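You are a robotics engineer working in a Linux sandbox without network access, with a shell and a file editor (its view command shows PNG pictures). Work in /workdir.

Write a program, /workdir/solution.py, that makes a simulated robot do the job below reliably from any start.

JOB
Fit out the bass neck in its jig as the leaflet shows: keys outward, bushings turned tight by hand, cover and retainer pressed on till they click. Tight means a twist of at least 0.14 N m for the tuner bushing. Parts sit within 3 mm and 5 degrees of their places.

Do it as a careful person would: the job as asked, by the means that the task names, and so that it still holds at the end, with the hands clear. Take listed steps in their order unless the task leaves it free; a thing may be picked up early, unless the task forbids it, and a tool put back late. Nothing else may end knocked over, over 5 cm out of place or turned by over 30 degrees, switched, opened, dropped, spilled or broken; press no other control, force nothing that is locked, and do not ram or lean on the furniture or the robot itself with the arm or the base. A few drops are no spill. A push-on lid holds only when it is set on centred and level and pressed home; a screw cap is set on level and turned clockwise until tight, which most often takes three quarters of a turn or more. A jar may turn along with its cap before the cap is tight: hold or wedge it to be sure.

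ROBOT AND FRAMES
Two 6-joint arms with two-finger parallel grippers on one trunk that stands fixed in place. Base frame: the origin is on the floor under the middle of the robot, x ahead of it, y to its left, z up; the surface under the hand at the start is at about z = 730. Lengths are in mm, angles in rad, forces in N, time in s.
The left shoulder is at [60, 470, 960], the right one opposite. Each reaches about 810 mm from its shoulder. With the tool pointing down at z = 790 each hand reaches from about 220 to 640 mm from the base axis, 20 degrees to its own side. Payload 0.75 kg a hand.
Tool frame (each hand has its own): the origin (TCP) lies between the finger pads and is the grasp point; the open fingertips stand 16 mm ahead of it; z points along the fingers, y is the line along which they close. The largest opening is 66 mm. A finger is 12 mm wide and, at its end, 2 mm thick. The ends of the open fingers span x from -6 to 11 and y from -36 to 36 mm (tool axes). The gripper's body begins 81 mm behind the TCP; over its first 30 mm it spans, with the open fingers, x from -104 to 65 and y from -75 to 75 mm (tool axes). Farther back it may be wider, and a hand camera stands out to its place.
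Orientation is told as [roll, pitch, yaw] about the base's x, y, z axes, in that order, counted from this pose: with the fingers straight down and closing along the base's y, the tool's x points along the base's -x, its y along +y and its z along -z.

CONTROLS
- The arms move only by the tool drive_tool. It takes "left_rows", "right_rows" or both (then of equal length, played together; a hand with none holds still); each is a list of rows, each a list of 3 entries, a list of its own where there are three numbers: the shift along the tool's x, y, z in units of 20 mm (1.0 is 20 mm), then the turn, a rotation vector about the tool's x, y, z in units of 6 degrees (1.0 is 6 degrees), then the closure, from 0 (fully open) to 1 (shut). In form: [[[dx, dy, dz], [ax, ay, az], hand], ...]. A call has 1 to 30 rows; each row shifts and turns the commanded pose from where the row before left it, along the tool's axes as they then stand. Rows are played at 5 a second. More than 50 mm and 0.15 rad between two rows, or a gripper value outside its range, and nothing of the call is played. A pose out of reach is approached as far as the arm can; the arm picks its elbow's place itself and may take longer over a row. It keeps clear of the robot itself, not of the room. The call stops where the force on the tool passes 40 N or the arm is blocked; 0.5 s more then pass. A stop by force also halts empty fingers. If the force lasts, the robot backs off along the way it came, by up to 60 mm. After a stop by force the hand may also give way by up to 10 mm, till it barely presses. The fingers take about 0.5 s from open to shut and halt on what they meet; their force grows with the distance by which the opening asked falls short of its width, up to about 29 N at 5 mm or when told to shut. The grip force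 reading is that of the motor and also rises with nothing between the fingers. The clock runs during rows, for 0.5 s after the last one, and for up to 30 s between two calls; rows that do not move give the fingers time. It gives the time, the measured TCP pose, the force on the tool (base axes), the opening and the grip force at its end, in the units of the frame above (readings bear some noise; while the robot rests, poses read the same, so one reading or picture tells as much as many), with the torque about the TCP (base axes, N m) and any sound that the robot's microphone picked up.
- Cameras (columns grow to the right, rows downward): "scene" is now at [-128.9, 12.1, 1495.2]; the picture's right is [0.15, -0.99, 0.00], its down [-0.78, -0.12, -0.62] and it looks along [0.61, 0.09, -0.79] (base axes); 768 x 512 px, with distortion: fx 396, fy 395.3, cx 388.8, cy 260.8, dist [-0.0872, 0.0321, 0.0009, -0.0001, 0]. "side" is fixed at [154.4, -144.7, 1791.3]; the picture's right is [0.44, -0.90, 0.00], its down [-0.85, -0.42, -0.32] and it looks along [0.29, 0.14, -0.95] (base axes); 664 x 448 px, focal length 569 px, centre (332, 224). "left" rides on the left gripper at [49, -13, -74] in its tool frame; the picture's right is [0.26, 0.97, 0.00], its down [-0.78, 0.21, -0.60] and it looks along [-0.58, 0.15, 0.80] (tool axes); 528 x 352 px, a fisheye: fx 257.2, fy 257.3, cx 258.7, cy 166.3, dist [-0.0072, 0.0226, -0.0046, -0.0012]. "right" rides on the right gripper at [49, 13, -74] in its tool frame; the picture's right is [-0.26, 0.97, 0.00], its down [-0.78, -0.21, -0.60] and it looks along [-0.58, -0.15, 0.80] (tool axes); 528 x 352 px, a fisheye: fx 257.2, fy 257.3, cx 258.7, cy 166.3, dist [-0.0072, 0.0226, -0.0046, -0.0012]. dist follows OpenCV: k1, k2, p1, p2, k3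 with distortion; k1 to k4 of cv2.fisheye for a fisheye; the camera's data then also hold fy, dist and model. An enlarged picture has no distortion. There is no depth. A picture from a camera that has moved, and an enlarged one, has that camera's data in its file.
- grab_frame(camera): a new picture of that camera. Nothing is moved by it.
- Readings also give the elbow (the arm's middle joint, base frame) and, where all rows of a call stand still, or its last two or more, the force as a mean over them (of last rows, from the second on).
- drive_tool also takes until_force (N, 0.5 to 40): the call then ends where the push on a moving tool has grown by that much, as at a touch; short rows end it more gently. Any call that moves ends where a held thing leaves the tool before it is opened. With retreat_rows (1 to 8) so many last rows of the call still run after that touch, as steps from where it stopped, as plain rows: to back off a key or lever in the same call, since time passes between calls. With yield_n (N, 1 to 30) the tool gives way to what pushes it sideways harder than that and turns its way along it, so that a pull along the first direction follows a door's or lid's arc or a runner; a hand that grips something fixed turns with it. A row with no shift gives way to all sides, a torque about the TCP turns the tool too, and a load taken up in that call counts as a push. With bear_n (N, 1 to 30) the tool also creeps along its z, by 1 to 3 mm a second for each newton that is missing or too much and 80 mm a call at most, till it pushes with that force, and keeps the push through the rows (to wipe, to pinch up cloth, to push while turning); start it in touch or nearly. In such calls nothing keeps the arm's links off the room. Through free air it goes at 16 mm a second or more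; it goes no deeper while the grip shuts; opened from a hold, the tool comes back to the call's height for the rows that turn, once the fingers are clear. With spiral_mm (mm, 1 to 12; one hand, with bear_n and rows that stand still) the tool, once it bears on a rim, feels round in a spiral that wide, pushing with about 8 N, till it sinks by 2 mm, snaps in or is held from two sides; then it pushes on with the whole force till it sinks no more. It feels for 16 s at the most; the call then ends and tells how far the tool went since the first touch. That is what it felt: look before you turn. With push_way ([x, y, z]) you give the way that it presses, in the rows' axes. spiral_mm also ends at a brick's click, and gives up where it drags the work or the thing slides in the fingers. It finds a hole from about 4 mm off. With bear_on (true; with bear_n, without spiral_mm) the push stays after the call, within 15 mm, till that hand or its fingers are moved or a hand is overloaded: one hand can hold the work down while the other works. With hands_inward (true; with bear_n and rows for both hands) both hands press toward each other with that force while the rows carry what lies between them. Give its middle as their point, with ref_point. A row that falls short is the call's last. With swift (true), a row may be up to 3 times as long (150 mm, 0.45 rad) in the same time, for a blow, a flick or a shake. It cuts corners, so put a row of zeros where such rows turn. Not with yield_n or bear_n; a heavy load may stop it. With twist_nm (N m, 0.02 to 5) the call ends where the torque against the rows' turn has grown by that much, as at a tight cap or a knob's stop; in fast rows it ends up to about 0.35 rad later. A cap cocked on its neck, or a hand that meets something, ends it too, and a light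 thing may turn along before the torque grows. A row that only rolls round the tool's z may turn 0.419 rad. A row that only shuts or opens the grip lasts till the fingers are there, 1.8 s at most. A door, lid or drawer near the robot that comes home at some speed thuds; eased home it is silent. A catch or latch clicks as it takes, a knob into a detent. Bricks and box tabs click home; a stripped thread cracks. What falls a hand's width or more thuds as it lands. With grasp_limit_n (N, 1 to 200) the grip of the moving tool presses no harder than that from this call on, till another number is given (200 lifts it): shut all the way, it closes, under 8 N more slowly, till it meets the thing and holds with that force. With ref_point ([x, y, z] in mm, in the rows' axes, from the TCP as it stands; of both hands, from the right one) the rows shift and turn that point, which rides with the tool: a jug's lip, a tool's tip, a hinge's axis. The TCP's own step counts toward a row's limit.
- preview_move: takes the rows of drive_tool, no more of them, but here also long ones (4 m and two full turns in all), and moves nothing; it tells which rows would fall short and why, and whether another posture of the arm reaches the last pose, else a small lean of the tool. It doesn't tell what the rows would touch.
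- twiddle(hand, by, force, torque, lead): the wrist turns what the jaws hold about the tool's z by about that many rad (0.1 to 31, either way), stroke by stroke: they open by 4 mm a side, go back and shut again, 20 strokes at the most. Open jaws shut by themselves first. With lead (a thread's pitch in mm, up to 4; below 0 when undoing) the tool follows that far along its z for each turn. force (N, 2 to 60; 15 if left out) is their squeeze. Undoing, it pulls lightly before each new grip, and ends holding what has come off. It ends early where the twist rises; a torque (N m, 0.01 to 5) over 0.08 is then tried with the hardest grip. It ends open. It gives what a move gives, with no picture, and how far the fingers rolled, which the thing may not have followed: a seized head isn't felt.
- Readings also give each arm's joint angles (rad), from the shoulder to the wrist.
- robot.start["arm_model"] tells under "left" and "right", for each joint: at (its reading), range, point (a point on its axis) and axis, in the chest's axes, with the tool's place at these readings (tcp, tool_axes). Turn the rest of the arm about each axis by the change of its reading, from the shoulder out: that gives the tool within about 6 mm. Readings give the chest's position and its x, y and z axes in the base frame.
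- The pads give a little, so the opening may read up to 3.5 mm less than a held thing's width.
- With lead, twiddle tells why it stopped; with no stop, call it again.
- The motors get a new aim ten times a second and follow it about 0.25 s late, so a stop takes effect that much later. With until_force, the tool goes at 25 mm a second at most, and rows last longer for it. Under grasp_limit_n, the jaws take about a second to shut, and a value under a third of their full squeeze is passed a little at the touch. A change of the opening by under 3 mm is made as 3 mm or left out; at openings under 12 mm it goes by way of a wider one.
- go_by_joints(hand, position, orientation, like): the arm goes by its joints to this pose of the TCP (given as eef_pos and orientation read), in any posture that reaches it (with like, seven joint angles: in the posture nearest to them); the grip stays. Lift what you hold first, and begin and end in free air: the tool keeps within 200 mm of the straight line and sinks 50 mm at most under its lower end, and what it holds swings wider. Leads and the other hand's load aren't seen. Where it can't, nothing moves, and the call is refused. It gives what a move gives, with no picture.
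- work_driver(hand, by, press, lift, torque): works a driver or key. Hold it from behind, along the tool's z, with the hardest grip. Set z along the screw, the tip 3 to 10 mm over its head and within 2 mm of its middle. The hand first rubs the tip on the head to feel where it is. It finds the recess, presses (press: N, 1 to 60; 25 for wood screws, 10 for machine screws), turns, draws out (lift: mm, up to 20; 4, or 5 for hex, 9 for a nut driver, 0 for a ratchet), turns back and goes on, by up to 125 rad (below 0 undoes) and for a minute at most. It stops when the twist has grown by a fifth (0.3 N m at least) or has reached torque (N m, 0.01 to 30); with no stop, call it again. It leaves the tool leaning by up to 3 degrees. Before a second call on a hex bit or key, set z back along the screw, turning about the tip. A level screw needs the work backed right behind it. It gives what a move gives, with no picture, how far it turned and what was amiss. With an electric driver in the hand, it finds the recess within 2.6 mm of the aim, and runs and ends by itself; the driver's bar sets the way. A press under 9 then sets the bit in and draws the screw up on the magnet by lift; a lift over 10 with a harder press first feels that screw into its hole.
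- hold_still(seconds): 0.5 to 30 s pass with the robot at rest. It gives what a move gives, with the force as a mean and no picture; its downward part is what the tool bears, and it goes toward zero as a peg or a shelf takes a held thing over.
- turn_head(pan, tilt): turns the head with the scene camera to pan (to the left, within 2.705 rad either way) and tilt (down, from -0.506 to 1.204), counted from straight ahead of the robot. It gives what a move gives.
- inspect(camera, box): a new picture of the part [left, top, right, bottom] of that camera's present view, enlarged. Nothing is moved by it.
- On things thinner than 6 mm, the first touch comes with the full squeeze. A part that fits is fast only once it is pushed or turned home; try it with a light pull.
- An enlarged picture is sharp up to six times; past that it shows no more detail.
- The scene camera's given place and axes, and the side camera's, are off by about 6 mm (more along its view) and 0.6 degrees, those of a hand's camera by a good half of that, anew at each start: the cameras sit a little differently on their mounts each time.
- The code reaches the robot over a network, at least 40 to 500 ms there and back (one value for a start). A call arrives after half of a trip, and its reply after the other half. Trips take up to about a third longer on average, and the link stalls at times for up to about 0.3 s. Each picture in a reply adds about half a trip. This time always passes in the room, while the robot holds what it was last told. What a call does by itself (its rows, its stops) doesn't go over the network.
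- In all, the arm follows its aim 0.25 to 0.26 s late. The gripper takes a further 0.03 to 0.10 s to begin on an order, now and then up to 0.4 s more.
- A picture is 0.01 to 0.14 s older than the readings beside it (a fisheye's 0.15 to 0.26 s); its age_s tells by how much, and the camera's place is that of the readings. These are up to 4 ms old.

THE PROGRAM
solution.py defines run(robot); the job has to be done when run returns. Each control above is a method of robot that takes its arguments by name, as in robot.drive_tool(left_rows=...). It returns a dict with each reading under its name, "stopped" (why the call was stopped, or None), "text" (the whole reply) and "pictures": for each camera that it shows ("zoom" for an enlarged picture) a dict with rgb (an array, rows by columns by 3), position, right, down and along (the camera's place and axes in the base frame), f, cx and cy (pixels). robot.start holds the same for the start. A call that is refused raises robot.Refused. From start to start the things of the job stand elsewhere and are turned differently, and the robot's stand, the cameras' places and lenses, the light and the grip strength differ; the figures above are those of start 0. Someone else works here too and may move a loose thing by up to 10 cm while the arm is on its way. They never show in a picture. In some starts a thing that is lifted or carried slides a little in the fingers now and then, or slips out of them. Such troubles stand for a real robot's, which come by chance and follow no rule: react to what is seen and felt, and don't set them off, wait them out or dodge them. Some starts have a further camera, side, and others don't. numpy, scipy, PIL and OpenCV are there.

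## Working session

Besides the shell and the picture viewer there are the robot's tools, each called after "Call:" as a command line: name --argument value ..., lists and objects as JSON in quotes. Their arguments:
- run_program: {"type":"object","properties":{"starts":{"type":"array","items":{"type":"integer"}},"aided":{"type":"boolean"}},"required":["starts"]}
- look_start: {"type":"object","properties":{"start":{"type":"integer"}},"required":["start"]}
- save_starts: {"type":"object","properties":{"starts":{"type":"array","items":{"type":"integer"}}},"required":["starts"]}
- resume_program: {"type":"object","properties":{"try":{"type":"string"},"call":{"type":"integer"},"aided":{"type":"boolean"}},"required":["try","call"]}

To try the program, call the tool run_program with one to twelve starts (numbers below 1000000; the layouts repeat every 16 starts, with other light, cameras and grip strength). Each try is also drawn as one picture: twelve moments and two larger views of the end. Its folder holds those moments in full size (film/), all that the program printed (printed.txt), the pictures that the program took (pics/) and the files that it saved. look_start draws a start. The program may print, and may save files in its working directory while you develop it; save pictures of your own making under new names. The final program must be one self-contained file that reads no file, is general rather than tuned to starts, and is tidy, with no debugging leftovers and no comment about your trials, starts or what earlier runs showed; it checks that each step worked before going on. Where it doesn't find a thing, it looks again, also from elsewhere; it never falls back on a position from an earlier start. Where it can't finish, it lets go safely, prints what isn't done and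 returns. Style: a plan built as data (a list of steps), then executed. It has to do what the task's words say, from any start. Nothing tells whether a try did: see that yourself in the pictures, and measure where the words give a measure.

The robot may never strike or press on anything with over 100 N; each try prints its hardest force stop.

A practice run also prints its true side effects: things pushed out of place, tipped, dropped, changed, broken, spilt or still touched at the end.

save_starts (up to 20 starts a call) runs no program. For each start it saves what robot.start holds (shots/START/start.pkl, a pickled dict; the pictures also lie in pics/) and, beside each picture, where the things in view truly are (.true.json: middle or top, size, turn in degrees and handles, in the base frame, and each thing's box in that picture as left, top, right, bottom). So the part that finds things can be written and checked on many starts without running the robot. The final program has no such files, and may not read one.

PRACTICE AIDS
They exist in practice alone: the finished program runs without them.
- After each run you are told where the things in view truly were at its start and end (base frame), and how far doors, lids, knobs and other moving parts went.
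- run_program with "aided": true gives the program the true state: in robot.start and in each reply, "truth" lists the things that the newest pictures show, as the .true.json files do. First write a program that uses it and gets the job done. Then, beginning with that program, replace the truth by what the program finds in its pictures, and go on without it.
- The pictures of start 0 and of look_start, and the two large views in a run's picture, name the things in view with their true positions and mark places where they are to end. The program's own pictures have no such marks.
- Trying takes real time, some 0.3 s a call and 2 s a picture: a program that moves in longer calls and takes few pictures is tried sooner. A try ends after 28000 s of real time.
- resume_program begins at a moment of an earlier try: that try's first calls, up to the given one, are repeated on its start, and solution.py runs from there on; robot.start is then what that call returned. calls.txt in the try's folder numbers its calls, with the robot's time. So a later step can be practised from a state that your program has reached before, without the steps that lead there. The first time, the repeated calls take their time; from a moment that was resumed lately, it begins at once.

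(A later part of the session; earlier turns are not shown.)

```bash
cd /workdir; cat src/h_cell.py
```

```text
# ------------------------------------------------------------ the workplace

PARKING = {"left": tool_at((300, 600, 950), 0.3), "right": tool_at((300, -640, 950), -0.3)}
LANDMARKS = {"left": np.array([JIG_X - 60, 270, 20]), "right": np.array([JIG_X, -270, 16])}
# Ways to cross the table: at least so high, and drawn in so far toward the shoulder.
DETOURS = ((-50, 0), (70, 0), (100, 0), (100, 70), (140, 0), (140, 70), (140, 140), (200, 0), (200, 70), (200, 140), (280, 0), (280, 100))
# The least share of its edges by which a thing is recognised.
FAINTEST = {"neck": 0.55, "tuner": 0.34, "washer": 0.4, "bushing": 0.33, "nut": 0.4, "cover": 0.4, "retainer": 0.3}
LEEWAY = 3.5
ASTRAY = spread(2.2, 1.5, 0.2, 0.4)
STANCES = ((130, 0, 0), (100, 30, 10), (80, -60, 0), (70, -30, 40), (70, 60, 35), (70, 90, -10), (80, -90, 20))


def fingers_at(width, sort=""):
    """Each finger's shape with its pose in the tool's frame."""
    return [(SHAPES[sort + "finger"], at(0, width / 2, 0)), (SHAPES[sort + "thumb"], at(0, -width / 2, 0))]


def hand_at(width):
    return fingers_at(width, "padded ") + [(SHAPES["palm"], np.eye(4))]


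def backed(tool, height):
    """A tool's pose raised in the way that keeps a part midway between its fingers."""
    return shifted(tool, height * unit(Z - tool[:3, 1] * tool[2, 1]))


def room_between(one, T, two, U, cap):
    """About how far apart two shapes are at these poses, if less than cap."""
    if length(apply(T, one.middle) - apply(U, two.middle)) > one.radius + two.radius + cap:
        return cap
    relative = inv(U) @ T
    cap = two.clearance(apply(relative, one.corners), cap).min()
    return one.clearance(apply(inv(relative), two.corners), cap).min()


class Thing:
    """Something whose pose the belief holds: in the kit's frame, or in that of the hand that has it."""

    def __init__(self, kind, belief, T, cov):
        self.kind, self.shape, self.belief = kind, SHAPES[kind], belief
        self.fitted = self.sure = False
        self.put(T, cov)

    def put(self, T, cov, holder=None):
        self.holder = holder
        self.belief.set(self, T, cov)

    @property
    def T(self):
        return self.holder.tool @ self.belief[self] if self.holder else self.belief[self]

    @property
    def centre(self):
        return apply(self.T, self.shape.middle)


class Cell:
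    """The robot with what it knows of the kit."""

    def __init__(self, robot):
        self.robot, self.belief = robot, Belief()
        self.arms = {hand: Arm(robot, hand, self.belief) for hand in SIDE}
        self.kit = Thing("kit", self.belief, np.eye(4), spread(0.03, 0.03, 0.01, 0.01))
        self.things, self.kit_place, self.grips_tried = [self.kit], None, []

    @property
    def clicks(self):
        """How many parts have been heard to click in, and not to pop out again."""
        return sum(arm.clicks for arm in self.arms.values())

    def parts(self, kind, fitted=False):
        return [thing for thing in self.things if thing.kind == kind and thing.fitted == fitted]

    def room(self, tool, width, own=None, carried=False, cap=25.0):
        """How near a hand comes to anything but its own part, which it may be carrying."""
        movers = hand_at(width) + ([(own.shape, self.belief[own])] if carried else [])
        for thing in self.things:
            if thing is not own:
                T = thing.T
                for shape, place in movers:
                    cap = room_between(shape, tool @ place, thing.shape, T, cap)
        return cap

    def leeway(self, tool, width, part):
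        """The most room that the fingers can have on their way round a part, with the opening and the shift for it."""
        best, sideways = (-np.inf,), unit(np.cross(tool[:3, 1], Z))
        for aside, more in itertools.product((0, 1.5, -1.5), (20, 15, 10, 7)):
            opening = min(OPENING, width + more)
            room = self.room(shifted(backed(tool, 4), aside * sideways), opening, part, cap=LEEWAY) - 0.4 * abs(aside)
            best = max(best, (room, opening, aside * sideways), key=lambda option: option[0])
            if room >= LEEWAY:
                break
        return best

    def clearance(self, points, own, cap):
        """How far each of these points, which lie close together, is from all but one thing, if less than cap."""
        return np.min([thing.shape.clearance(apply(inv(thing.T), points), cap) for thing in self.things
                       if thing is not own and length(thing.centre - points[0]) < thing.shape.radius + 70], 0)

    def roomy(self, places, part):
        """The poses of those level places that have room for a part."""
        probes = np.vstack([ring(circle(r, n=16), h) for r in (1.0, 12.0, 24.0) for h in (8.0, 25.0)])
        return [at(*place) for place in places if self.clearance(probes + place, part, 8.0).min() > 6]

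    def travel(self, arm, T, step=45.0):
        """Take a hand to T by the lowest way that is clear, after the other has made room."""
        for other in self.arms.values():
            if other is not arm and not other.parked:
                self.park(other)
        self.cross(arm, T, step)
        arm.parked = False

    def park(self, arm):
        if self.kit_place is not None:
            self.cross(arm, arm.base @ PARKING[arm.hand])
        arm.jump(arm.base @ PARKING[arm.hand])
        arm.parked = True

    def park_both(self):
        for arm in self.arms.values():
            if not arm.parked:
                self.park(arm)

    def allow_drift(self, size):
        """The mat and what is fitted may have crept by about so many millimetres."""
        for arm in self.arms.values():
            self.belief.fade((arm.hand, "base"), 1.0, about(np.zeros(3), arm.base, np.array([1, 1, 0.1, 0, 0, 0.1]) * size))
        for thing in self.things:
            if thing.fitted:
                self.belief.fade(thing, 1.0, spread(0.15, 0.1, 0.02, 0.03))

    def cross(self, arm, T, step=45.0):
        def room(tool):
            return self.room(tool, arm.width, arm.held, bool(arm.held))

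        ends = [arm.tool, T]
        least = [room(end) - 1.0 for end in ends]
        rises = [next((h for h in range(0, 60, 8) if room(shifted(end, h * Z)) > 14), 60) for end in ends]
        near = length(gap(*ends) * (1, 1, 0, 100, 100, 100)) < 8
        best = (-np.inf, None)
        for level, pull in DETOURS:
            first, last = [arm.raised(end, max(rise * (not near), level - end[2, 3])) for end, rise in zip(ends, rises)]
            inner = [arm.raised(arm.place_of(first + share * (last - first)), 0.0, pull) for share in (0.25, 0.75) if pull]
            corners = [arm.q, first, *inner, last, arm.joints(T)]
            path = arm.paced(corners, 20.0)
            spare = elbow_room(arm.hand, path).min() - min(7, *elbow_room(arm.hand, path[[0, -1]]))
            for tool in map(arm.place_of, path):
                need = min([20.0] + [start + 0.15 * length(tool[:3, 3] - end[:3, 3]) for start, end in zip(least, ends)])
                spare = min(spare, room(tool) - need)
                if spare < best[0] + 0.5:
                    break
            else:
                best = (spare, corners)
            if spare >= 0:
                break
        arm.follow(arm.paced(best[1], step))
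        if not arm.synced:
            arm.jump(T)

    def easiest(self, arms, poses_for, fits):
        """The arm and pose that cost least, of those that pass a test; poses_for gives an arm's poses and costs."""
        options = []
        for arm in arms:
            poses, costs = poses_for(arm)
            options += [(cost, arm, T) for T, cost in zip(poses, costs + arm.strain(poses) + arm.parked) if cost < np.inf]
        for _, arm, T in sorted(options, key=lambda option: option[0]):
            if fits(T):
                return arm, T
        raise Trouble("a place is out of reach")

    def vantage(self, target, distance=60.0, swing=0.0, tilt=-10.0, arms=None, lowest=0.0):
        """An arm and a clear pose from which its camera looks at a point, if possible swung and tilted so."""
        def poses_for(arm):
            grid = np.array(list(itertools.product(range(-90, 91, 15), range(-30, 56, 5), (0, 30, 70))))
            poses = [tool_at(target, arm.heading(target) + a * DEG, b * DEG) @ at(20 + 0.4 * (distance + c), 0, -distance - c)
                     for a, b, c in grid]
            return np.array(poses), (((grid - (swing, tilt, 0)) / (30, 15, 25)) ** 2).sum(1)

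        return self.easiest(arms or self.arms.values(), poses_for,
                            lambda T: self.room(shifted(T, -lowest * Z), OPENING) > 18)

    def hand_view(self, arm, target, size):
        """A picture from a hand's camera: so many pixels round a target, enlarged, or with no size, all."""
        if size is None:
            reply = self.robot.grab_frame(camera=arm.hand)
        else:
            whole = View(self.robot.start["pictures"][arm.hand])
            whole.T = arm.tool @ self.belief[arm.hand, "mount"]
            middle = np.clip(whole.project(target), size / 2, whole.size - size / 2)
            box = np.r_[middle - size / 2, middle + size / 2].round().astype(int)
            reply = self.robot.inspect(camera=arm.hand, box=box.tolist())
        return self.placed(View(next(iter(reply["pictures"].values()))), arm)

    def placed(self, view, arm):
        nominal = chain(arm.hand, arm.q)[0] @ mount(arm.hand)
        view.arm, view.turn = arm, pose(nominal[:3, :3].T @ view.T[:3, :3])
        self.aim_view(view)
        return view

    def aim_view(self, view):
        """Give a hand's picture its best known pose and blank out the fingers."""
        arm = view.arm
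        view.T = arm.tool @ self.belief[arm.hand, "mount"] @ view.turn
        view.blind[:] = 0
        for shape, place in fingers_at(arm.width):
            for _, _, corners in shape.solids:
                view.blank(apply(arm.tool @ place, corners))

    def seen_slopes(self, view, thing):
        """How the place at which a view shows a thing depends on the entries of the belief."""
        arm, point = view.arm, thing.T[:3, 3]
        slopes = {thing: both(thing.holder.tool[:3, :3]) if thing.holder else np.eye(6),
                  (arm.hand, "mount"): -carry(view.eye, point) @ both(arm.tool[:3, :3])}
        for mover, sign in ((arm, -1), (thing.holder, 1)):
            for key, slope in (mover.slopes(point) if mover else {}).items():
                slopes[key] = slopes.get(key, 0) + sign * slope
        return slopes

    def measure(self, view, thing, least, slide=None, shape=None, slider=None):
        """Look for a thing where it is expected, and learn from it. If it fits badly there, look as far off
        as it, or another entry of the belief, may have slid."""
        slopes, prior, slider = self.seen_slopes(view, thing), thing.T, slider or thing
        cov = self.belief.doubt(slopes) + spread(0.03, 0.03, 0.01, 0.01)
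        others = [(other.shape, other.T) for other in self.things if other is not thing]
        fit = match(view, shape or thing.shape, prior, cov, others)
        if slide is not None and fit.score < 0.85 and (slider is thing or fit.span > 350):
            wider = cov + slopes[slider] @ slide @ slopes[slider].T
            other = match(view, thing.shape, prior, wider, others)
            if other.score > (max(least, fit.score + 0.07) if slider is thing else max(0.72, fit.score + 0.12)):
                fit, cov = other, wider
                self.belief.fade(slider, 1.0, slide)
        fit.found = fit.score > least and fit.span > 120
        if fit.found:
            ray, error = np.r_[fit.T[:3, 3] - view.eye, 0, 0, 0], 0.15 / thing.shape.radius
            trust = np.linalg.inv(np.eye(6) + fit.information @ (np.outer(ray, ray) + np.diag([0, 0, 0, 9, 9, 1])) * error ** 2)
            drive = (fit.information + np.linalg.inv(3 * cov)) @ gap(prior, fit.T)
            self.belief.learn(slopes, trust @ fit.information, trust @ drive)
            self.aim_view(view)
        return fit

    def bearings(self, arm, target, size=220, but=None):
        """Take a picture toward a point and learn from the fixed things in it where the hand is."""
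        view = self.hand_view(arm, target, size)
        doubt = ASTRAY
        for thing in self.things:
            near = thing.kind == "tuner" and thing.fitted and length((thing.T[:3, 3] - target)[:2]) < 20
            if (near or thing.kind in ("kit", "neck")) and thing is not but:
                fit = self.measure(view, thing, 0.55, None if near else doubt, slider=(arm.hand, "local"))
                doubt = None if fit.score > 0.75 and fit.span > 350 else doubt
        return view

    def look(self, arm, target, part, slide=None, size=220):
        """Whether a picture toward a point shows the part."""
        view = self.bearings(arm, target, size, part)
        return self.measure(view, part, FAINTEST[part.kind], slide).found

    def face(self, target, *stance, arms=None):
        """Take a hand to a vantage on a point."""
        arm, T = self.vantage(target, *stance, arms=arms)
        arm.closure = 0.0
        self.travel(arm, T)
        return arm

    def visit(self, target, *stance, arms=None, size=220):
        return self.bearings(self.face(target, *stance, arms=arms), target, size)

    def measure_fingers(self, arm):
        """Learn from the open fingers how the camera sits on the hand."""
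        shape = joined(fingers_at(arm.width))
        view = self.hand_view(arm, apply(arm.tool, (2, 0, 0)), 264)
        view.T, view.blind[:] = self.belief[arm.hand, "mount"] @ view.turn, 0
        slopes = {(arm.hand, "mount"): -carry(view.eye, np.zeros(3))}
        cov = self.belief.doubt(slopes)
        fit = max((refine([view], shape, at(*shift), np.eye(4), cov, blurs=(8.0, 4.0, 2.0, 1.0))
                   for shift in itertools.product((-3.5, 0, 3.5), repeat=3)), key=lambda fit: fit.score)
        self.belief.learn(slopes, fit.information, (fit.information + np.linalg.inv(cov)) @ gap(np.eye(4), fit.T))

    def orient(self, arm):
        """Learn an arm's errors by looking at the jig and the neck from many sides."""
        scene = joined([(thing.shape, thing.T) for thing in self.things if thing.kind in ("kit", "neck")])
        target, found = LANDMARKS[arm.hand], []
        arm.start_over(inv(self.kit_place))
        arm.grip(OPENING)
        self.measure_fingers(arm)
        for stance in STANCES:
            self.face(target, *stance, arms=[arm])
            view = self.hand_view(arm, target, None if sum(found) < 2 else 340)
            found.append(self.measure(view, self.kit, 0.55, shape=scene).found)
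            if found.count(False) > 2:
                raise Trouble(f"the {arm.hand} hand's camera does not make out the jig")
        arm.oriented = True
```

```bash
cd /workdir; cat src/i_plan.py
```

```text
# ------------------------------------------------------------------ regrasping

TIP = np.array([3.7, 0.0, 16.0])
TURNS = np.arange(24) * 15 * DEG
# The cost of a grip that is better avoided by moving the part first.
POOR = 3.0


def across(turns):
    return [np.array([np.cos(a), np.sin(a), 0.0]) for a in turns]


class Pinch:
    """Two faces to hold a part by: their middle, the line across them, and how far the tips pass.
    With corner, it is the tips' lowest corner that passes; steep limits the tool's slant."""

    def __init__(self, point, axis, width, depth, cost=0.0, corner=False, steep=False):
        self.point, self.axis, self.width = np.array(point, float), axis, width
        self.depth, self.cost, self.corner, self.steep = depth, cost, corner, steep

    def turned(self, S):
        return Pinch(apply(S, self.point), apply(S, self.axis), self.width, self.depth, self.cost)

    def tools(self):
        """The tool poses, in the part's frame, that make this pinch."""
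        first = unit(np.cross(self.axis, np.cross(self.axis, Z if abs(self.axis[2]) < 0.9 else X)))
        for angle in np.arange(72) * 5 * DEG:
            z = rot(angle * self.axis) @ first
            R = np.c_[np.cross(self.axis, z), self.axis, z]
            if self.corner:
                down = R.T @ Z * np.sign(z[2])
                contact = TIP + np.clip(down[0] / 0.2, -1, 1) * (3.6 * X + down * down[0]) - self.depth * down
            else:
                contact = TIP - self.depth * Z
            if not self.steep or abs(z[2]) > 0.85:
                yield pose(R, self.point - R @ contact)


def resting(shape, up):
    """The pose of a shape that rests on the plane z = 0 with this direction of its own upward."""
    up = unit(np.array(up, float))
    R = rot(unit(np.cross(up, Z) + 1e-9 * X) * angle_between(up, Z))
    return pose(R, -(R @ shape.middle) * (1, 1, 0) - Z * (shape.corners @ up).min())


class Kind:
    """How parts of one kind lie and can be held. Stands are the upward directions with which they can be set down,
    leans those from which they fall on to a stand, and lies those in which they may be found.
    They look the same after 1/folds of a turn, and may be let fall by drop. A squeeze of more than touch
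    may shoot them out of the fingers unless they sit well in them."""

    def __init__(self, name, count, stands, lies, pinches, leans=(), folds=1, drop=0.0, touch=200):
        self.shape, self.count, self.stands, self.lies, self.leans = SHAPES[name], count, stands, lies, leans
        self.pinches, self.folds, self.drop, self.touch = pinches, folds, drop, touch

    def rests(self, ups):
        """The poses, turned all round, in which a part rests at the origin with these directions upward."""
        return [at(0, 0, 0, turn) @ resting(self.shape, up) for up in ups
                for turn in (TURNS[:len(TURNS) // self.folds] if abs(up[2]) == 1 else TURNS)]

    def grips(self):
        """All tool poses round the part at which only the pads touch it, with their pinches."""
        grips = [(G, pinch) for pinch in self.pinches for G in pinch.tools()
                 if all(room_between(shape, G @ place, self.shape, np.eye(4), 1.0) > 0
                        for shape, place in hand_at(pinch.width + 1.5 + 30 * abs(pinch.axis[2])))]
        turns = [at(0, 0, 0, 2 * np.pi * k / self.folds) for k in range(self.folds)]
        return (np.array([S @ G for S in turns for G, _ in grips]),
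                [pinch.turned(S) for S in turns for _, pinch in grips])


KINDS = {
    "neck": Kind("neck", 1, [], [Z], [Pinch((0, NECK_BALANCE, 17), side * ry(roll * DEG) @ X, 50.8, 8, abs(roll) / 5)
                                      for side in (1, -1) for roll in (0, 4, 8, -4, -8)]),
    "tuner": Kind("tuner", 5, [Z], [Z, (0.11, 0.92, -0.37), (-0.21, -0.95, -0.22), (-0.2, -0.98, 0), (0.14, 0.99, 0),
                                    (0.99, 0, -0.11), (-0.61, 0, -0.79)],
                  [Pinch((0, 0, height), axis, 9.2, depth, cost) for axis in across(TURNS)
                   for height, depth, cost in ((33, 8, 0), (29, 4, 1.2), (48, 4, 2))],
                  leans=[(0, 0.37, 0.93), (0, -0.37, 0.93), (0.37, 0, 0.93)]),
    "washer": Kind("washer", 5, [Z], [Z], [Pinch((0, 0, 1), Y, 21.5, 3.5, 0, True), Pinch((0, 0, 1), Y, 21.5, 0.8, 1, True)],
                   folds=24, drop=3.5, touch=12),
    "bushing": Kind("bushing", 5, [Z, Y, X], [Z, -Z, Y, (0, 0.95, 0.32)],
                    [Pinch((0, 0, 13.6), Y, 18.9, 2.0, 0, True), Pinch((0, 0, 13.6), X, 21.5, 3.5, 1.0),
                     Pinch((0, 0, 2), X, 11.8, 8.0, 1.5)], folds=6),
    "nut": Kind("nut", 1, [Z, Y], [Z, -Z, Y],
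                [Pinch((0, 0, 7), Y, 5, 1.5, 0, True), Pinch((12, 0, 7), Y, 5, 1.5, 1.0, True),
                 Pinch((-12, 0, 7), Y, 5, 1.5, 1.0, True), Pinch((0, 0, 5.5), X, 45.3, 2, 0.3, True),
                 Pinch((0, 1, 4.5), X, 45.3, 0, 1.5), Pinch((0, -1, 4.5), X, 45.3, 0, 1.5),
                 Pinch((0, 3.5, 5.5), X, 45.3, 2, 0.8, steep=True), Pinch((0, -3.5, 5.5), X, 45.3, 2, 0.8, steep=True)],
                leans=[(0, 0.26, 0.97), (0, 0.87, -0.5)], folds=2, drop=1.0, touch=10),
    "cover": Kind("cover", 1, [Z, (0.95, 0, 0.3), (-0.95, 0, 0.3)],
                  [Z, -Z, (0.83, 0.13, 0.54), (-0.83, 0.13, 0.54), (0.65, 0, 0.76), (-0.65, 0, 0.76), (0.99, 0.16, 0), (-0.99, 0.16, 0)],
                  [Pinch((0, 0, 8.4), side * axis, width, depth, cost, True) for side in (1, -1)
                   for axis, width, depth, cost in ((Y, 30.8, 2.7, 0), (Y, 30.8, 1.4, 0.9), (X, 18.3, 4.5, POOR))],
                  leans=[(0.97, 0.16, -0.17), (-0.97, 0.16, -0.17)], drop=2.5, touch=10),
    "retainer": Kind("retainer", 1, [Z, X], [Z, -Z, X, (0.88, 0, 0.47)], [Pinch((0, 0, 14.3), Y, 16, 3.0, 0, True)],
                     folds=24, drop=1.0, touch=10),
}
PALM_CORNERS = np.vstack([np.c_[corners, np.ones(8)] for _, _, corners in SHAPES["palm"].solids])


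def tip_corners(width):
    return np.array([[x, y, TIP[2]] for x in (-1.5, 8.9) for y in (-width / 2, width / 2)])


class Carry:
    """One hand takes a part by a grip and sets it down at a pose, which may be its final one."""

    def __init__(self, arm, grip, pinch, goal, final, poor):
        self.arm, self.grip, self.pinch, self.goal, self.final, self.poor = arm, grip, pinch, goal, final, poor


class Planner:
    """Finds the cheapest chain of carries that brings a part to one of its goals."""

    def __init__(self, cell, part):
        self.cell, self.part, self.kind = cell, part, KINDS[part.kind]
        self.grips, self.pinches = self.kind.grips
        self.arms = list(cell.arms.values())
        self.extra = np.array([pinch.cost for pinch in self.pinches])
        self.tips = np.array([apply(G, tip_corners(pinch.width)) for G, pinch in zip(self.grips, self.pinches)])

    def heights(self, points, floor):
        """How far points are above a level floor, or with none given, from whatever stands there."""
        if floor is not None:
            return points[..., 2] - floor
        return self.cell.clearance(points.reshape(-1, 3), self.part, 0.0).reshape(points.shape[:2])

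    def costs(self, T, floor=None):
        """For each hand and grip, how awkward it is to take the part at T, and to leave it there."""
        slant = np.arccos(np.clip(-self.grips[:, :3, 2] @ T[2, :3], -1, 1))
        low = (T[2] @ self.grips @ PALM_CORNERS.T).min(1)
        upright = np.flatnonzero((slant < 62 * DEG) & (low > (TABLE_Z if floor is None else -1)))
        costs = np.full((2, 2, len(self.grips)), np.inf, np.float32)
        if len(upright):
            tools, tips = T @ self.grips[upright], apply(T, self.tips[upright])
            awkward = 1 + (slant / (40 * DEG)) ** 2 + np.clip(1 - low / 10, 0, 1) + self.extra
            plain = [awkward[upright] + arm.strain(tools) for arm in self.arms]
            for table, rise in zip(costs, (0.0, self.kind.drop)):
                table[:, upright] = np.where(self.heights(tips + rise * Z, floor).min(1) > -0.3, plain, np.inf)
        return costs.reshape(2, -1)

    def crowding(self, T, index, leaving):
        """The cost of what stands near a grip that takes or leaves the part at T."""
        index %= len(self.grips)
        tool, width, drop = T @ self.grips[index], self.pinches[index].width, self.kind.drop * leaving
        if min(self.cell.room(shifted(tool, drop * Z), opening, self.part, cap=1.0) for opening in (width, width + 4)) < -0.4:
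            return np.inf
        room = self.cell.room(shifted(tool, 8 * Z), width + 10, self.part, cap=7.0)
        cost = np.inf if room < 0.5 else (1 - room / 7) ** 2 * 2
        if leaving or cost == np.inf:
            return cost
        cramped = self.cell.room(shifted(tool, 1.5 * Z), width + 8, self.part, cap=1.0) < 0
        return cost + POOR * cramped + 0.6 * (LEEWAY - self.cell.leeway(tool, width, self.part)[0])

    def spots(self):
        """Places where the part may be set down on its way, each with the height of the floor round it."""
        places = [(x, y, z) for x, z in ((JIG_X, POCKET_Z), (66, 0), (0, 0)) for y in range(-300, 101, 40) if z == 0 or y > -140]
        pegs = [T for T in WASHER_PEGS if self.part.kind == "washer"
                and all(length(other.centre - T[:3, 3]) > 20 for other in self.cell.parts("washer") if other is not self.part)]
        return [(T, T[2, 3]) for T in self.cell.roomy(places, self.part)] + [(T, 0.0) for T in pegs]

    def plan(self, goals):
        """The first carry of the best chain, if there is one. Ever more ways to set the part down are tried as needed."""
        part, kind, count = self.part, self.kind, len(self.grips)
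        places = [part.T, *goals]
        table = [self.costs(T) for T in places]
        for tool in self.cell.grips_tried:
            apart = np.linalg.norm((part.T @ self.grips - tool) * (20, 20, 20, 1), axis=(1, 2))
            table[0][0] += np.tile(1.5 * (apart < 16) + 1.5 * (apart < 5), 2)
        for costs in table[1:]:
            costs[1] += 10 * np.tile(self.extra >= POOR, 2)
        cost, chain = self.search(places, np.array(table), len(goals), 1, 1)
        for ups, bearable in ((kind.stands, 7), (kind.leans if part.T[2, 2] < 0.9 else [], 7), (kind.lies[1:], 40)):
            if cost > bearable and ups:
                for (spot, floor), rest in itertools.product(self.spots(), kind.rests(ups)):
                    places.append(spot @ rest)
                    table.append(self.costs(places[-1], floor))
                longer = self.search(places, np.array(table), len(goals), 2, 5)
                cost, chain = longer if longer[0] + (ups is kind.stands) < cost else (cost, chain)
        if chain is None:
            return None
        (_, taken), (place, left) = chain[:2]
        grip, pinch = self.grips[taken % count], self.pinches[taken % count]
        return Carry(self.arms[taken // count], grip, pinch, places[place] @ self.grips[left % count] @ inv(grip),
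                     place <= len(goals), pinch.cost + self.crowding(part.T, taken, False) >= POOR)

    def search(self, places, table, goals, fewest, most):
        """The cost and the (place, grip) pairs of the cheapest of the shortest chains of carries.
        What stands around is checked as needed."""
        take, leave = table.transpose(1, 0, 2)
        alike, checked = np.arange(take.shape[1]).reshape(2, self.kind.folds, -1), set()
        for _ in range(400):
            to_go = [np.where((np.arange(len(places)) - 1) % len(places) < goals, 0, np.inf)]
            held = []
            while len(held) < fewest or to_go[-1][0] == np.inf:
                ends = np.flatnonzero(np.isfinite(to_go[-1]))
                if len(held) == most or not len(ends):
                    return np.inf, None
                best = (leave[ends] + to_go[-1][ends, None]).min(0)[alike].min(1, keepdims=True)
                held.append(np.broadcast_to(best, alike.shape).ravel())
                useful = np.flatnonzero(np.isfinite(held[-1]))
                to_go.append((take[:, useful] + held[-1][useful]).min(1, initial=np.inf))
            chain, place = [], 0
            for holding, rest in zip(held[::-1], to_go[-2::-1]):
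                grip = np.argmin(take[place] + holding)
                hand, _, k = np.unravel_index(grip, alike.shape)
                same = alike[hand, :, k]
                end, fold = divmod(np.argmin(leave[:, same] + rest[:, None]), len(same))
                chain += [(place, grip), (end, same[fold])]
                place = end
            fresh = {(k % 2, *pair) for k, pair in enumerate(chain)} - checked
            if not fresh:
                return to_go[-1][0], chain
            for leaving, place, grip in fresh:
                (take, leave)[leaving][place, grip] += self.crowding(places[place], grip, leaving)
            checked |= fresh
        return np.inf, None
```

```bash
cd /workdir; cat src/j_survey.py
```

```text
# ------------------------------------------------------------- finding things

# The kinds of loose parts, with about the area in square millimetres that each shows.
LOOSE = {"tuner": 1100, "washer": 250, "bushing": 185, "nut": 300, "cover": 450, "retainer": 150}
# Upward directions of parts that lean on something. Round parts need only one for each tilt.
ASLANT = [rz(2 * np.pi * k / n) @ ry(tilt * DEG) @ Z for tilt, n in ((18, 6), (36, 10)) for k in range(n)]
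ROLLED = [rx(tilt * DEG) @ Z for tilt in range(14, 180, 14)]
LEANS = {"tuner": ASLANT, "washer": ROLLED[:6], "bushing": ROLLED, "nut": ASLANT, "cover": ASLANT, "retainer": ROLLED}
TILES = [np.array([x, y, 0.0]) for x in (-35, 115, 265, 415) for y in range(-540, 461, 200)]
TILE_HALF, TILE_PIXELS, MAT_HEIGHT = (80, 105), np.array([64, 43]), 740.0
HEAD_SPOT = np.array([JIG_X, -250, 0])


class Chart:
    """The edges of a view by their direction, laid out on a level grid a little above a point."""

    def __init__(self, view, foot, half, pixel, margin):
        self.view, self.centre, self.pixel = view, foot + 8 * Z, pixel
        self.half, self.margin = (np.array(half) / pixel).astype(int), int(margin / pixel)
        dx, dy = (cv2.Sobel(view.image, -1, *order) / 8 for order in ((1, 0), (0, 1)))
        xx, yy, xy = (dx * dx).sum(2), (dy * dy).sum(2), (dx * dy).sum(2)
        contrast = ((xx + yy) / 2 + np.hypot((xx - yy) / 2, xy)) / (2.5 + 0.05 * view.image.mean(2)) ** 2
        strength, angle = view.gate * contrast / (1 + contrast), np.arctan2(2 * xy, xx - yy)
        xs, ys = (np.arange(-n, n + 1) * pixel for n in self.half + self.margin)
        uv = view.project(self.centre + np.stack(np.meshgrid(xs, ys, 0.0, indexing="ij"), -1)[:, :, 0])
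        slack = np.ones((1 + 2 * int(0.6 * pixel * view.f[0] / length(view.eye - self.centre) + 0.5),) * 2)
        maps = np.array([view.sample(uv, cv2.dilate(strength * np.maximum(np.cos(angle - k * np.pi / 4), 0) ** 2, slack))
                         for k in range(8)])
        self.maps = (maps - 0.6 * maps.mean(0)) * view.within(uv)

    def scores(self, shape, T):
        """How well the edges fit a shape at T, for each shift on the grid; both main directions have to fit."""
        trace, eye = Trace(self.view, shape, T, most=90), self.view.eye
        rays = apply(T, trace.points) - eye
        cells = (eye + rays * (self.centre[2] - eye[2]) / rays[:, 2:] - self.centre)[:, :2] / self.pixel
        cells = np.clip(cells.round().astype(int) + self.margin, 0, 2 * self.margin)
        doubled = (trace.normals @ (1, 1j)) ** 2
        turns = (np.angle(doubled) * 4 / np.pi).round().astype(int) % 8
        crosswise = ((doubled * np.conj(doubled @ trace.span)).real < 0).astype(int)
        totals, (rows, columns) = np.zeros((2, *(2 * self.half + 1)), np.float32), 2 * self.half + 1
        for (i, j), k, half, span in zip(cells, turns, crosswise, trace.span):
            cv2.scaleAdd(self.maps[k, i:i + rows, j:j + columns], span, totals[half], totals[half])
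        means = totals / (np.bincount(crosswise, trace.span, 2)[:, None, None] + 1e-6).astype(np.float32)
        return 0.7 * means.min(0) + 0.3 * means.max(0)

    def best(self, shape, poses, count, least):
        """The best places for a shape in one of these poses, each with its score."""
        scores = np.array([self.scores(shape, T) for T in poses])
        top = scores.max(0)
        peaks = np.argwhere((top >= cv2.dilate(top, np.ones((13, 13)))) & (top > least))
        return [(top[i, j], shifted(poses[scores[:, i, j].argmax()], np.r_[((i, j) - self.half) * self.pixel, 0]))
                for i, j in sorted(peaks, key=lambda peak: -top[tuple(peak)])[:count]]


def outlines(view, shape, foot, half):
    """The best places for a large shape that lies flat near a point."""
    middle = shape.rows[:, :3].mean(0) * (1, 1, 0)
    poses = [at(*foot, turn) @ at(*-middle) for turn in np.arange(0, 360, 1.5) * DEG]
    return [T for _, T in Chart(view, foot, half, 4.0, 600).best(shape, poses, 3, 0.0)]


def narrowed(views, shape, T, cov, known=()):
    """A shape's fit to several views, one after the other."""
    backed = span = 0.0
    for view in views:
        fit = match(view, shape, T, cov + spread(0.2, 0.2, 0.02, 0.02), known)
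        if fit.score > 0.4 and fit.span > 150:
            drive = (fit.information + np.linalg.inv(3 * cov)) @ gap(T, fit.T)
            cov = np.linalg.inv(np.linalg.inv(cov) + fit.information)
            T = nudged(T, cov @ drive)
        backed, span = backed + fit.score * fit.span, span + fit.span
    return Fit(T, np.linalg.inv(cov), backed / (span + 1e-9), span)


def turnings(kind, up, foot):
    """Poses of a shape that rests at a point, turned all round in steps that suit its size."""
    shape = SHAPES[kind]
    period = 2 * np.pi / (KINDS[kind].folds if abs(up[2]) == 1 else 1)
    count = int(np.ceil(period / np.clip(4 / shape.radius, 3 * DEG, 20 * DEG)))
    return [at(*foot, period * k / count) @ resting(shape, up) for k in range(count)]


def square(size):
    return np.ones((2 * int(size / 2) + 1,) * 2, np.uint8)


def shades(view):
    """How grey and how black each pixel is, as the parts look from afar."""
    logs = np.log(view.image + 14)
    tint = logs - logs.mean(2, keepdims=True)
    return (1 / (1 + ((tint * tint).sum(2) / 0.15 ** 2) ** 3),
            (tint[..., 0] > tint[..., 1]) / (1 + (view.image.max(2) / 55) ** 8))


def sift(view, foot):
    """Keep only the edges beside grey or black."""
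    scale = view.f[0] / length(view.eye - foot)
    odd = cv2.erode(np.maximum(*shades(view)).astype(np.float32), np.ones((int(0.5 * scale + 1),) * 2))
    view.gate = cv2.dilate(odd, np.ones((2 * int(1.2 * scale + 0.5) + 1,) * 2))


def explain(view, known):
    """Make a view blind to the edges of known things and to the jig's lettering."""
    view.blank(LABEL)
    for shape, T in known:
        trace = Trace(view, shape, T, [other for other in known if other[1] is not T], 4000)
        along = trace.normals[:, ::-1] * (1, -1) * trace.scale[:, None] * shape.step * 0.6
        cv2.polylines(view.blind, np.stack([trace.uv - along, trace.uv + along], 1).round().astype(np.int32), False, 1, 3)


def foot_of(shape, T):
    """The point under a shape's middle at the height of its lowest corner."""
    return np.r_[apply(T, shape.middle)[:2], apply(T, shape.corners)[:, 2].min()]


def grounded(kind, T, eye, known):
    """A part seen at T, moved along the line of sight on to what bears it; and whether that is level there."""
    shape = SHAPES[kind]
    middle, foot = apply(T, shape.middle), foot_of(shape, T)[2]
    levels = [place[2, 3] + top for other, place in known if other is SHAPES["neck"] for top in (BOARD_Z, HEAD_Z)]
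    for level in sorted(levels + [PLATE_Z, POCKET_Z, 0.0, TABLE_Z] + [PEG_Z] * (kind == "washer"), reverse=True):
        shift = (eye - middle) * (level - foot) / (eye - middle)[2]
        under = np.r_[(middle + shift)[:2], level - 0.5]
        if any(other.inside(apply(inv(place), [under]))[0] for other, place in known):
            break
    return shifted(T, shift), np.abs(under[[0, 0, 1, 1]] - MAT).min() > 0.7 * shape.radius


def is_holder(kind, middle):
    """Whether what looks like a part with its middle here is rather the holder of another kind."""
    return any(length(middle[:2] - place) < 5 for other, places in HOLDERS.items() if other != kind for place in places)


class Sighting:
    """A part that a picture may show; worth is the length of its edges that is found beyond chance."""

    def __init__(self, kind, view, fit, cov, level):
        self.kind, self.shape, self.view, self.cov, self.level = kind, SHAPES[kind], view, cov, level
        self.thing = None
        self.take(fit)

    def take(self, fit):
        self.T, self.score, self.worth = fit.T, fit.score, (fit.score - 0.25) * fit.span * (1 + 0.15 * self.level)
        self.foot = foot_of(self.shape, fit.T)


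def sightings(view, foot, half, kinds, known, thorough):
    """What a sifted view may show of parts round a point: upright ones, or with more thoroughness
    also lying and then leaning ones."""
    chart = Chart(view, foot, half, 1.0, 70)
    if (chart.maps.max(0)[55:-55, 55:-55] > 0.4).sum() < 60:
        return []
    found = []
    for kind in kinds:
        shape, lies = SHAPES[kind], KINDS[kind].lies[:None if thorough else 1]
        leans = LEANS[kind][:0 if thorough < 2 else None]
        guesses = [(*guess, k < len(lies)) for k, up in enumerate(lies + leans)
                   for guess in chart.best(shape, turnings(kind, up, foot), 6, 0.22)]
        for _, T, rests in sorted(guesses, key=lambda guess: -guess[0] - 0.03 * guess[2])[:12 + 6 * thorough]:
            T, level = grounded(kind, T, view.eye, known)
            middle, level = apply(T, shape.middle), level and rests
            cov = about(middle, T, (1.5, 1.5, 0.2, 0.4, 0.4, 6) if level else (2, 2, 4, 6, 6, 6))
            if middle[0] > TABLE_X and not is_holder(kind, middle):
                fit = refine([view], shape, T, T, 3 * cov, known, (3.0, 2.0, 1.0))
                found.append(Sighting(kind, view, fit, cov, level))
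    return found


def patches(view, foot, half, known, wanted):
    """Grey or black patches that nothing known accounts for, each taken for the likeliest kind of part."""
    scale, odd = view.f[0] / length(view.eye - foot), np.maximum(*shades(view)) > 0.5
    for shape, T in known:
        for _, _, corners in shape.solids[3 * (shape is SHAPES["kit"]):]:
            view.blank(apply(T, corners))
    odd = (odd & (cv2.dilate(view.blind, square(3 * scale)) == 0)).astype(np.uint8)
    odd = cv2.morphologyEx(cv2.morphologyEx(odd, cv2.MORPH_CLOSE, square(scale)), cv2.MORPH_OPEN, square(2.5 * scale))
    count, labels = cv2.connectedComponents(cv2.dilate(odd, square(8 * scale)))
    found = []
    for rows, columns in (np.nonzero((labels == k) & (odd > 0)) for k in range(1, count)):
        area, black = len(rows) / scale ** 2, np.median(view.image[rows, columns].max(1)) < 60
        kind = min(LOOSE, key=lambda kind: abs(np.log(area / LOOSE[kind])) - 0.5 * (black and kind == "cover") - (kind in wanted))
        shape, ray = SHAPES[kind], view.T[:3, :3] @ np.r_[((columns.mean(), rows.mean()) - view.c) / view.f, 1]
        middle = view.eye + ray * (0.5 * shape.middle[2] - view.eye[2]) / ray[2]
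        if area > 60 and (np.abs(middle - foot)[:2] < half).all() and middle[0] > MAT[0]:
            fit = Fit(at(*(middle - shape.middle)[:2], 0), None, 0.5, min(1.3 * area, 200))
            found.append(Sighting(kind, view, fit, spread(5, 5, 5, 5), False))
    return found


def distinct(seen, least):
    """The best of these sightings, each with edges of its own."""
    kept = []
    for one in sorted(seen, key=lambda one: -one.worth):
        if one.worth > least:
            eye = one.view.eye
            points = apply(one.T, one.shape.showing(apply(inv(one.T), eye))[::3, :3])
            taken = [other.shape.hides(apply(inv(other.T), points + (points - eye) * 0.2), apply(inv(other.T), eye), 1.5)
                     for other in kept]
            if np.sum(taken, 0).astype(bool).mean() < 0.3:
                kept.append(one)
    return kept


def credible(one, views, known, least):
    """Whether a sighting lies where a part can lie, and edges of all directions back it up in views
    whose cameras may each be a little off."""
    corners = apply(one.T, one.shape.corners)
    contact = min(shape.clearance(apply(inv(T), corners), 5.0).min() for shape, T in known)
    housed = one.T[2, 2] > 0.8 and any(length(one.T[:2, 3] - place) < 6 for place in HOLLOWS.get(one.kind, ()))
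    least -= 0.06 * (one.level and one.worth > 150)
    if not -2.5 - 8 * housed < contact < 3 or one.worth < 60 or one.score < least - 0.12 or one.foot[0] < TABLE_X:
        return False
    slack = spread(1.5, 1.5, 0.3, 0.3) * (one.shape.radius / 35) ** 2
    traces = [Trace(view, one.shape, match(view, one.shape, one.T, slack, known).T, known) for view in views]
    traces, weakest = [trace for trace in traces if len(trace.uv)], []
    for trace in traces:
        facing = (trace.normals @ np.array(across(TURNS[:12]))[:, :2].T) ** 2 * trace.span[:, None]
        weakest.append((trace.support() @ facing / (facing.sum(0) + 1e-9)).min())
    score, backers = rate(traces)[0], sum(rate([trace])[0] > least - 0.13 for trace in traces)
    return score > least and backers >= min(2, len(traces)) and np.mean(weakest) > 0.6 * score


def plain(view, foot, kind, known):
    """The sighting of a part that one view shows beyond doubt to rest on a level place near a point, if there is one."""
    seen = sorted(sightings(view, foot, (15, 15), [kind], known, 1), key=lambda one: -one.worth)
    return [best for best in seen[:1] if best.level and best.score > 0.55 and best.worth > 80 and not any(
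        one.worth > 0.75 * best.worth and abs(one.T[2, 2] - best.T[2, 2]) > 0.1 for one in seen)]


def identified(views, foot, expected, others, known):
    """The part that several views show best round a point, be it of the expected kind or of another."""
    seen = []
    for kinds in ([expected], others):
        guesses = [one for view in views for one in sightings(view, foot, (25, 25), kinds, known, 2)]
        for one in sorted(guesses, key=lambda one: -one.worth)[:14]:
            fits = [refine(views, one.shape, one.T, one.T, 6 * one.cov, known, (12.0, 8.0, 5.0, 3.0, 1.5)[k:]) for k in (0, 3)]
            one.take(max((narrowed(views, one.shape, fit.T, 0.1 * one.cov, known) for fit in fits), key=lambda fit: fit.score))
            if credible(one, views, known, FAINTEST[one.kind] + 0.08 if one.kind == expected else 0.53):
                seen.append(one)
        seen.sort(key=lambda one: -one.worth * (1.5 if one.kind == expected else 1))
        if seen and (seen[0].score > 0.55 or seen[0].worth > 200):
            break
    return seen


class Scout(Cell):
    """Finding the kit and its parts. Leads are sightings that no hand's camera has confirmed yet.
    A mishap is a place round which a stray part may lie."""

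    def __init__(self, robot):
        super().__init__(robot)
        self.leads, self.neck, self.white, self.mishap = [], None, None, None

    def known(self):
        return [(thing.shape, thing.T) for thing in self.things if thing.sure or thing.kind not in LOOSE]

    def forget(self, things):
        for thing in things:
            self.things.remove(thing)
            self.belief.forget(thing)

    def kit_fit(self, views, T, cov):
        return narrowed(views, self.kit.shape, T, cov, [(shape, T @ place) for shape, place in self.known()[1:]])

    def overview(self):
        """Find the kit with the head's camera; gives the whole picture and its enlarged tiles in the kit's frame,
        with their colours set so that the jig's plate is a light grey."""
        before = [] if self.kit_place is None else [self.kit_place]
        for pan, tilt in ((0.0, 0.95), (0.3, 0.85), (-0.3, 0.85)):
            self.robot.turn_head(pan=pan, tilt=tilt)
            whole = View(self.robot.grab_frame(camera="scene")["pictures"]["scene"])
            places = before + outlines(whole, self.kit.shape, np.array([500, 0, MAT_HEIGHT]), (350, 450))
            fit = max((self.kit_fit([whole], T, spread(8, 8, 0.8, 1.5)) for T in places), key=lambda fit: fit.score)
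            if fit.score > (0.3 if before else 0.45):
                break
        else:
            raise Trouble("the jig is not seen")
        views = [whole]
        for foot in TILES:
            middle = np.clip(whole.project(apply(fit.T, foot + 8 * Z)), TILE_PIXELS, whole.size - TILE_PIXELS)
            box = np.r_[middle - TILE_PIXELS, middle + TILE_PIXELS].round().astype(int)
            views.append(View(self.robot.inspect(camera="scene", box=box.tolist())["pictures"]["zoom"]))
        T = self.kit_fit(views + views, fit.T, spread(4, 6, 0.6, 0.6)).T
        upright = rot(np.cross(T[:3, 2], Z))
        self.place_kit(pose(upright @ T[:3, :3], whole.eye + upright @ (T[:3, 3] - whole.eye)))
        for view in views:
            view.T = inv(T) @ view.T
        if self.white is None:
            self.white = np.median(whole.sample(whole.project([(JIG_X, y, PLATE_Z) for y in range(-320, -190, 5)])), 0)
        for view in views:
            view.image *= 205 / self.white
        return views

    def place_kit(self, T):
        """Tell the arms where the kit stands, unless they know that already."""
        if self.kit_place is None or length(gap(self.kit_place, T) * (1, 1, 0, 0, 0, 400)) > 4:
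            self.kit_place = T
            for arm in self.arms.values():
                arm.start_over(inv(T))

    def place_neck(self, views):
        """Find the neck: flat on the mat, or else on whatever it has come to rest on."""
        shape, fits = SHAPES["neck"], []
        for height, doubts in ((0, (4, 4, 0.02, 0.003, 0.01, 1)), *((height, (5, 5, 8, 2, 8, 1)) for height in (20, 0, 40, 60))):
            fits += [narrowed(views, shape, T, about(apply(T, shape.middle), T, doubts), self.known()[:1])
                     for T in outlines(views[0], shape, np.array([60, 0, height]), (220, 160))]
            fit = max(fits, key=lambda fit: fit.score)
            if fit.score > 0.7:
                break
        if fit.score < 0.45:
            raise Trouble("the neck is not seen")
        flat = abs(fit.T[2, 3]) < 1 and fit.T[2, 2] > np.cos(DEG)
        cov = spread(0.5, 0.1, 0.02, 0.1) if flat else spread(1, 1, 0.3, 0.15)
        if self.neck is None:
            self.neck = Thing("neck", self.belief, fit.T, cov)
            self.things.append(self.neck)
        self.neck.put(at(*fit.T[:2, 3], 0, yaw_of(fit.T)) if flat else fit.T, cov)
        self.neck.sure = True

    def survey(self):
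        """Park the arms and find anew where the loose parts lie."""
        self.park_both()
        views = self.overview()
        self.forget([thing for thing in self.things if thing.kind in LOOSE and not thing.fitted])
        if self.neck is None or not self.neck.fitted:
            self.place_neck(views)
        known, seen = self.known(), []
        for view, foot in zip(views[1:], TILES):
            for corners in [LEAFLET] + [apply(self.neck.T, solid[2]) for solid in self.neck.shape.solids]:
                view.blank(corners)
            sift(view, foot)
            explain(view, known)
            seen += sightings(view, foot, TILE_HALF, list(filter(self.missing, LOOSE)), known, 0)
        seen = distinct(seen, 12)
        known += [(one.shape, one.T) for one in seen if one.worth > 45]
        wanted = [kind for kind in LOOSE if sum(one.kind == kind and one.worth > 45 for one in seen) < self.missing(kind)]
        for view, foot in zip(views[1:], TILES):
            seen += patches(view, foot, TILE_HALF, known, wanted)
        seen = distinct(seen, 12)
        self.leads = seen
        for kind in LOOSE:
            for one in [one for one in seen if one.kind == kind and one.worth > 35][:self.missing(kind)]:
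                one.thing = Thing(kind, self.belief, one.T, one.cov)
                self.things.append(one.thing)
        for arm in self.arms.values():
            if not arm.oriented:
                self.orient(arm)

    def missing(self, kind):
        return KINDS[kind].count - len(self.parts(kind, True))

    def unconfirmed(self):
        return [kind for kind in LOOSE if sum(part.sure for part in self.parts(kind)) < self.missing(kind)]

    def examine(self, kind, foot):
        """Look closely at a place, and put what is seen there in place of what was supposed."""
        known, views = self.known(), []
        for swing, tilt in ((0, -10), (75, 15), (-50, -30)):
            views.append(self.visit(foot + 10 * Z, 60 + 0.6 * SHAPES[kind].radius, swing, tilt))
            explain(views[-1], known)
            seen = (identified(views, foot, kind, [other for other in self.unconfirmed() if other != kind], known)
                    if len(views) > 1 else plain(views[0], foot, kind, known))
            if seen:
                break
        spots = [foot] + [one.foot for one in seen[:1]]
        spent = [lead for lead in self.leads if min(length((lead.foot - spot)[:2]) for spot in spots) < 12]
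        self.leads = [lead for lead in self.leads if lead not in spent]
        self.forget([lead.thing for lead in spent if lead.thing])
        for one in seen[:1]:
            part = Thing(one.kind, self.belief, one.T, one.cov * (1.0 if one.level else 0.1))
            self.things.append(part)
            self.aim_view(views[-1])
            part.sure = self.measure(views[-1], part, FAINTEST[part.kind]).found
            if part.sure:
                return part
            self.forget([part])

    def refind(self, part):
        """Look anew where a part was last; if it is gone from there, no loose part is trusted any more."""
        part.sure = False
        foot = foot_of(part.shape, grounded(part.kind, part.T, part.centre + 1000 * Z, self.known())[0])
        try:
            found = part is not self.neck and self.examine(part.kind, foot)
        finally:
            self.forget([part] * (part in self.things and part is not self.neck))
        if not found or found.kind != part.kind:
            self.leads, self.mishap = [], None if part is self.neck else foot
            for thing in self.things:
                thing.sure = thing.fitted

    def scan(self, foot, kinds):
        """What a wide view from a hand shows of such parts round a point, beside those that are accounted for."""
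        try:
            view = self.visit(foot, 120, 0, -25, size=None)
        except Trouble:
            return []
        supposed = [(thing.shape, thing.T) for thing in self.things]
        view.blank(LEAFLET)
        explain(view, supposed)
        return distinct(sightings(view, foot, TILE_HALF, kinds, supposed, 1), 12)

    def look_round(self, kind):
        """Search round the place of a mishap."""
        foot, self.mishap = self.mishap * (1, 1, 0), None
        for lead in self.scan(foot, [kind])[:3]:
            if lead.worth > 25 and self.examine(kind, lead.foot):
                break

    def sweep(self, kind):
        """Search the table with the hands' cameras, from the head outward."""
        for foot in sorted(TILES[:18], key=lambda foot: length(foot - HEAD_SPOT)):
            seen = self.scan(foot, [kind])
            self.leads += seen
            if any(one.score > 0.55 and one.worth > 70 for one in seen):
                break

    def find(self, kind):
        """A loose part of this kind that a hand's camera has confirmed. Of clear leads, that nearest the head comes first."""
        def promise(lead):
            away = np.abs(lead.foot - HEAD_SPOT)[:2]
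            worth = 80 if lead.worth > 35 and (away < (70, 120)).all() else min(lead.worth, 80)
            return worth * (5 if lead.kind == kind else 0.1 if lead.thing else 1) - 0.01 * length(away)

        if self.mishap is not None and kind in LOOSE:
            self.look_round(kind)
        for search, tries in ((None, 1), (self.survey, 6), (functools.partial(self.sweep, kind), 5)):
            if search:
                search()
            for k in range(tries + 1):
                for part in reversed(self.parts(kind)):
                    if part.sure:
                        return part
                if self.leads and k < tries:
                    lead = max(self.leads, key=promise)
                    self.examine(lead.kind, lead.foot)
            if kind not in LOOSE and search:
                break
        raise Trouble(f"no {kind} is found")
```

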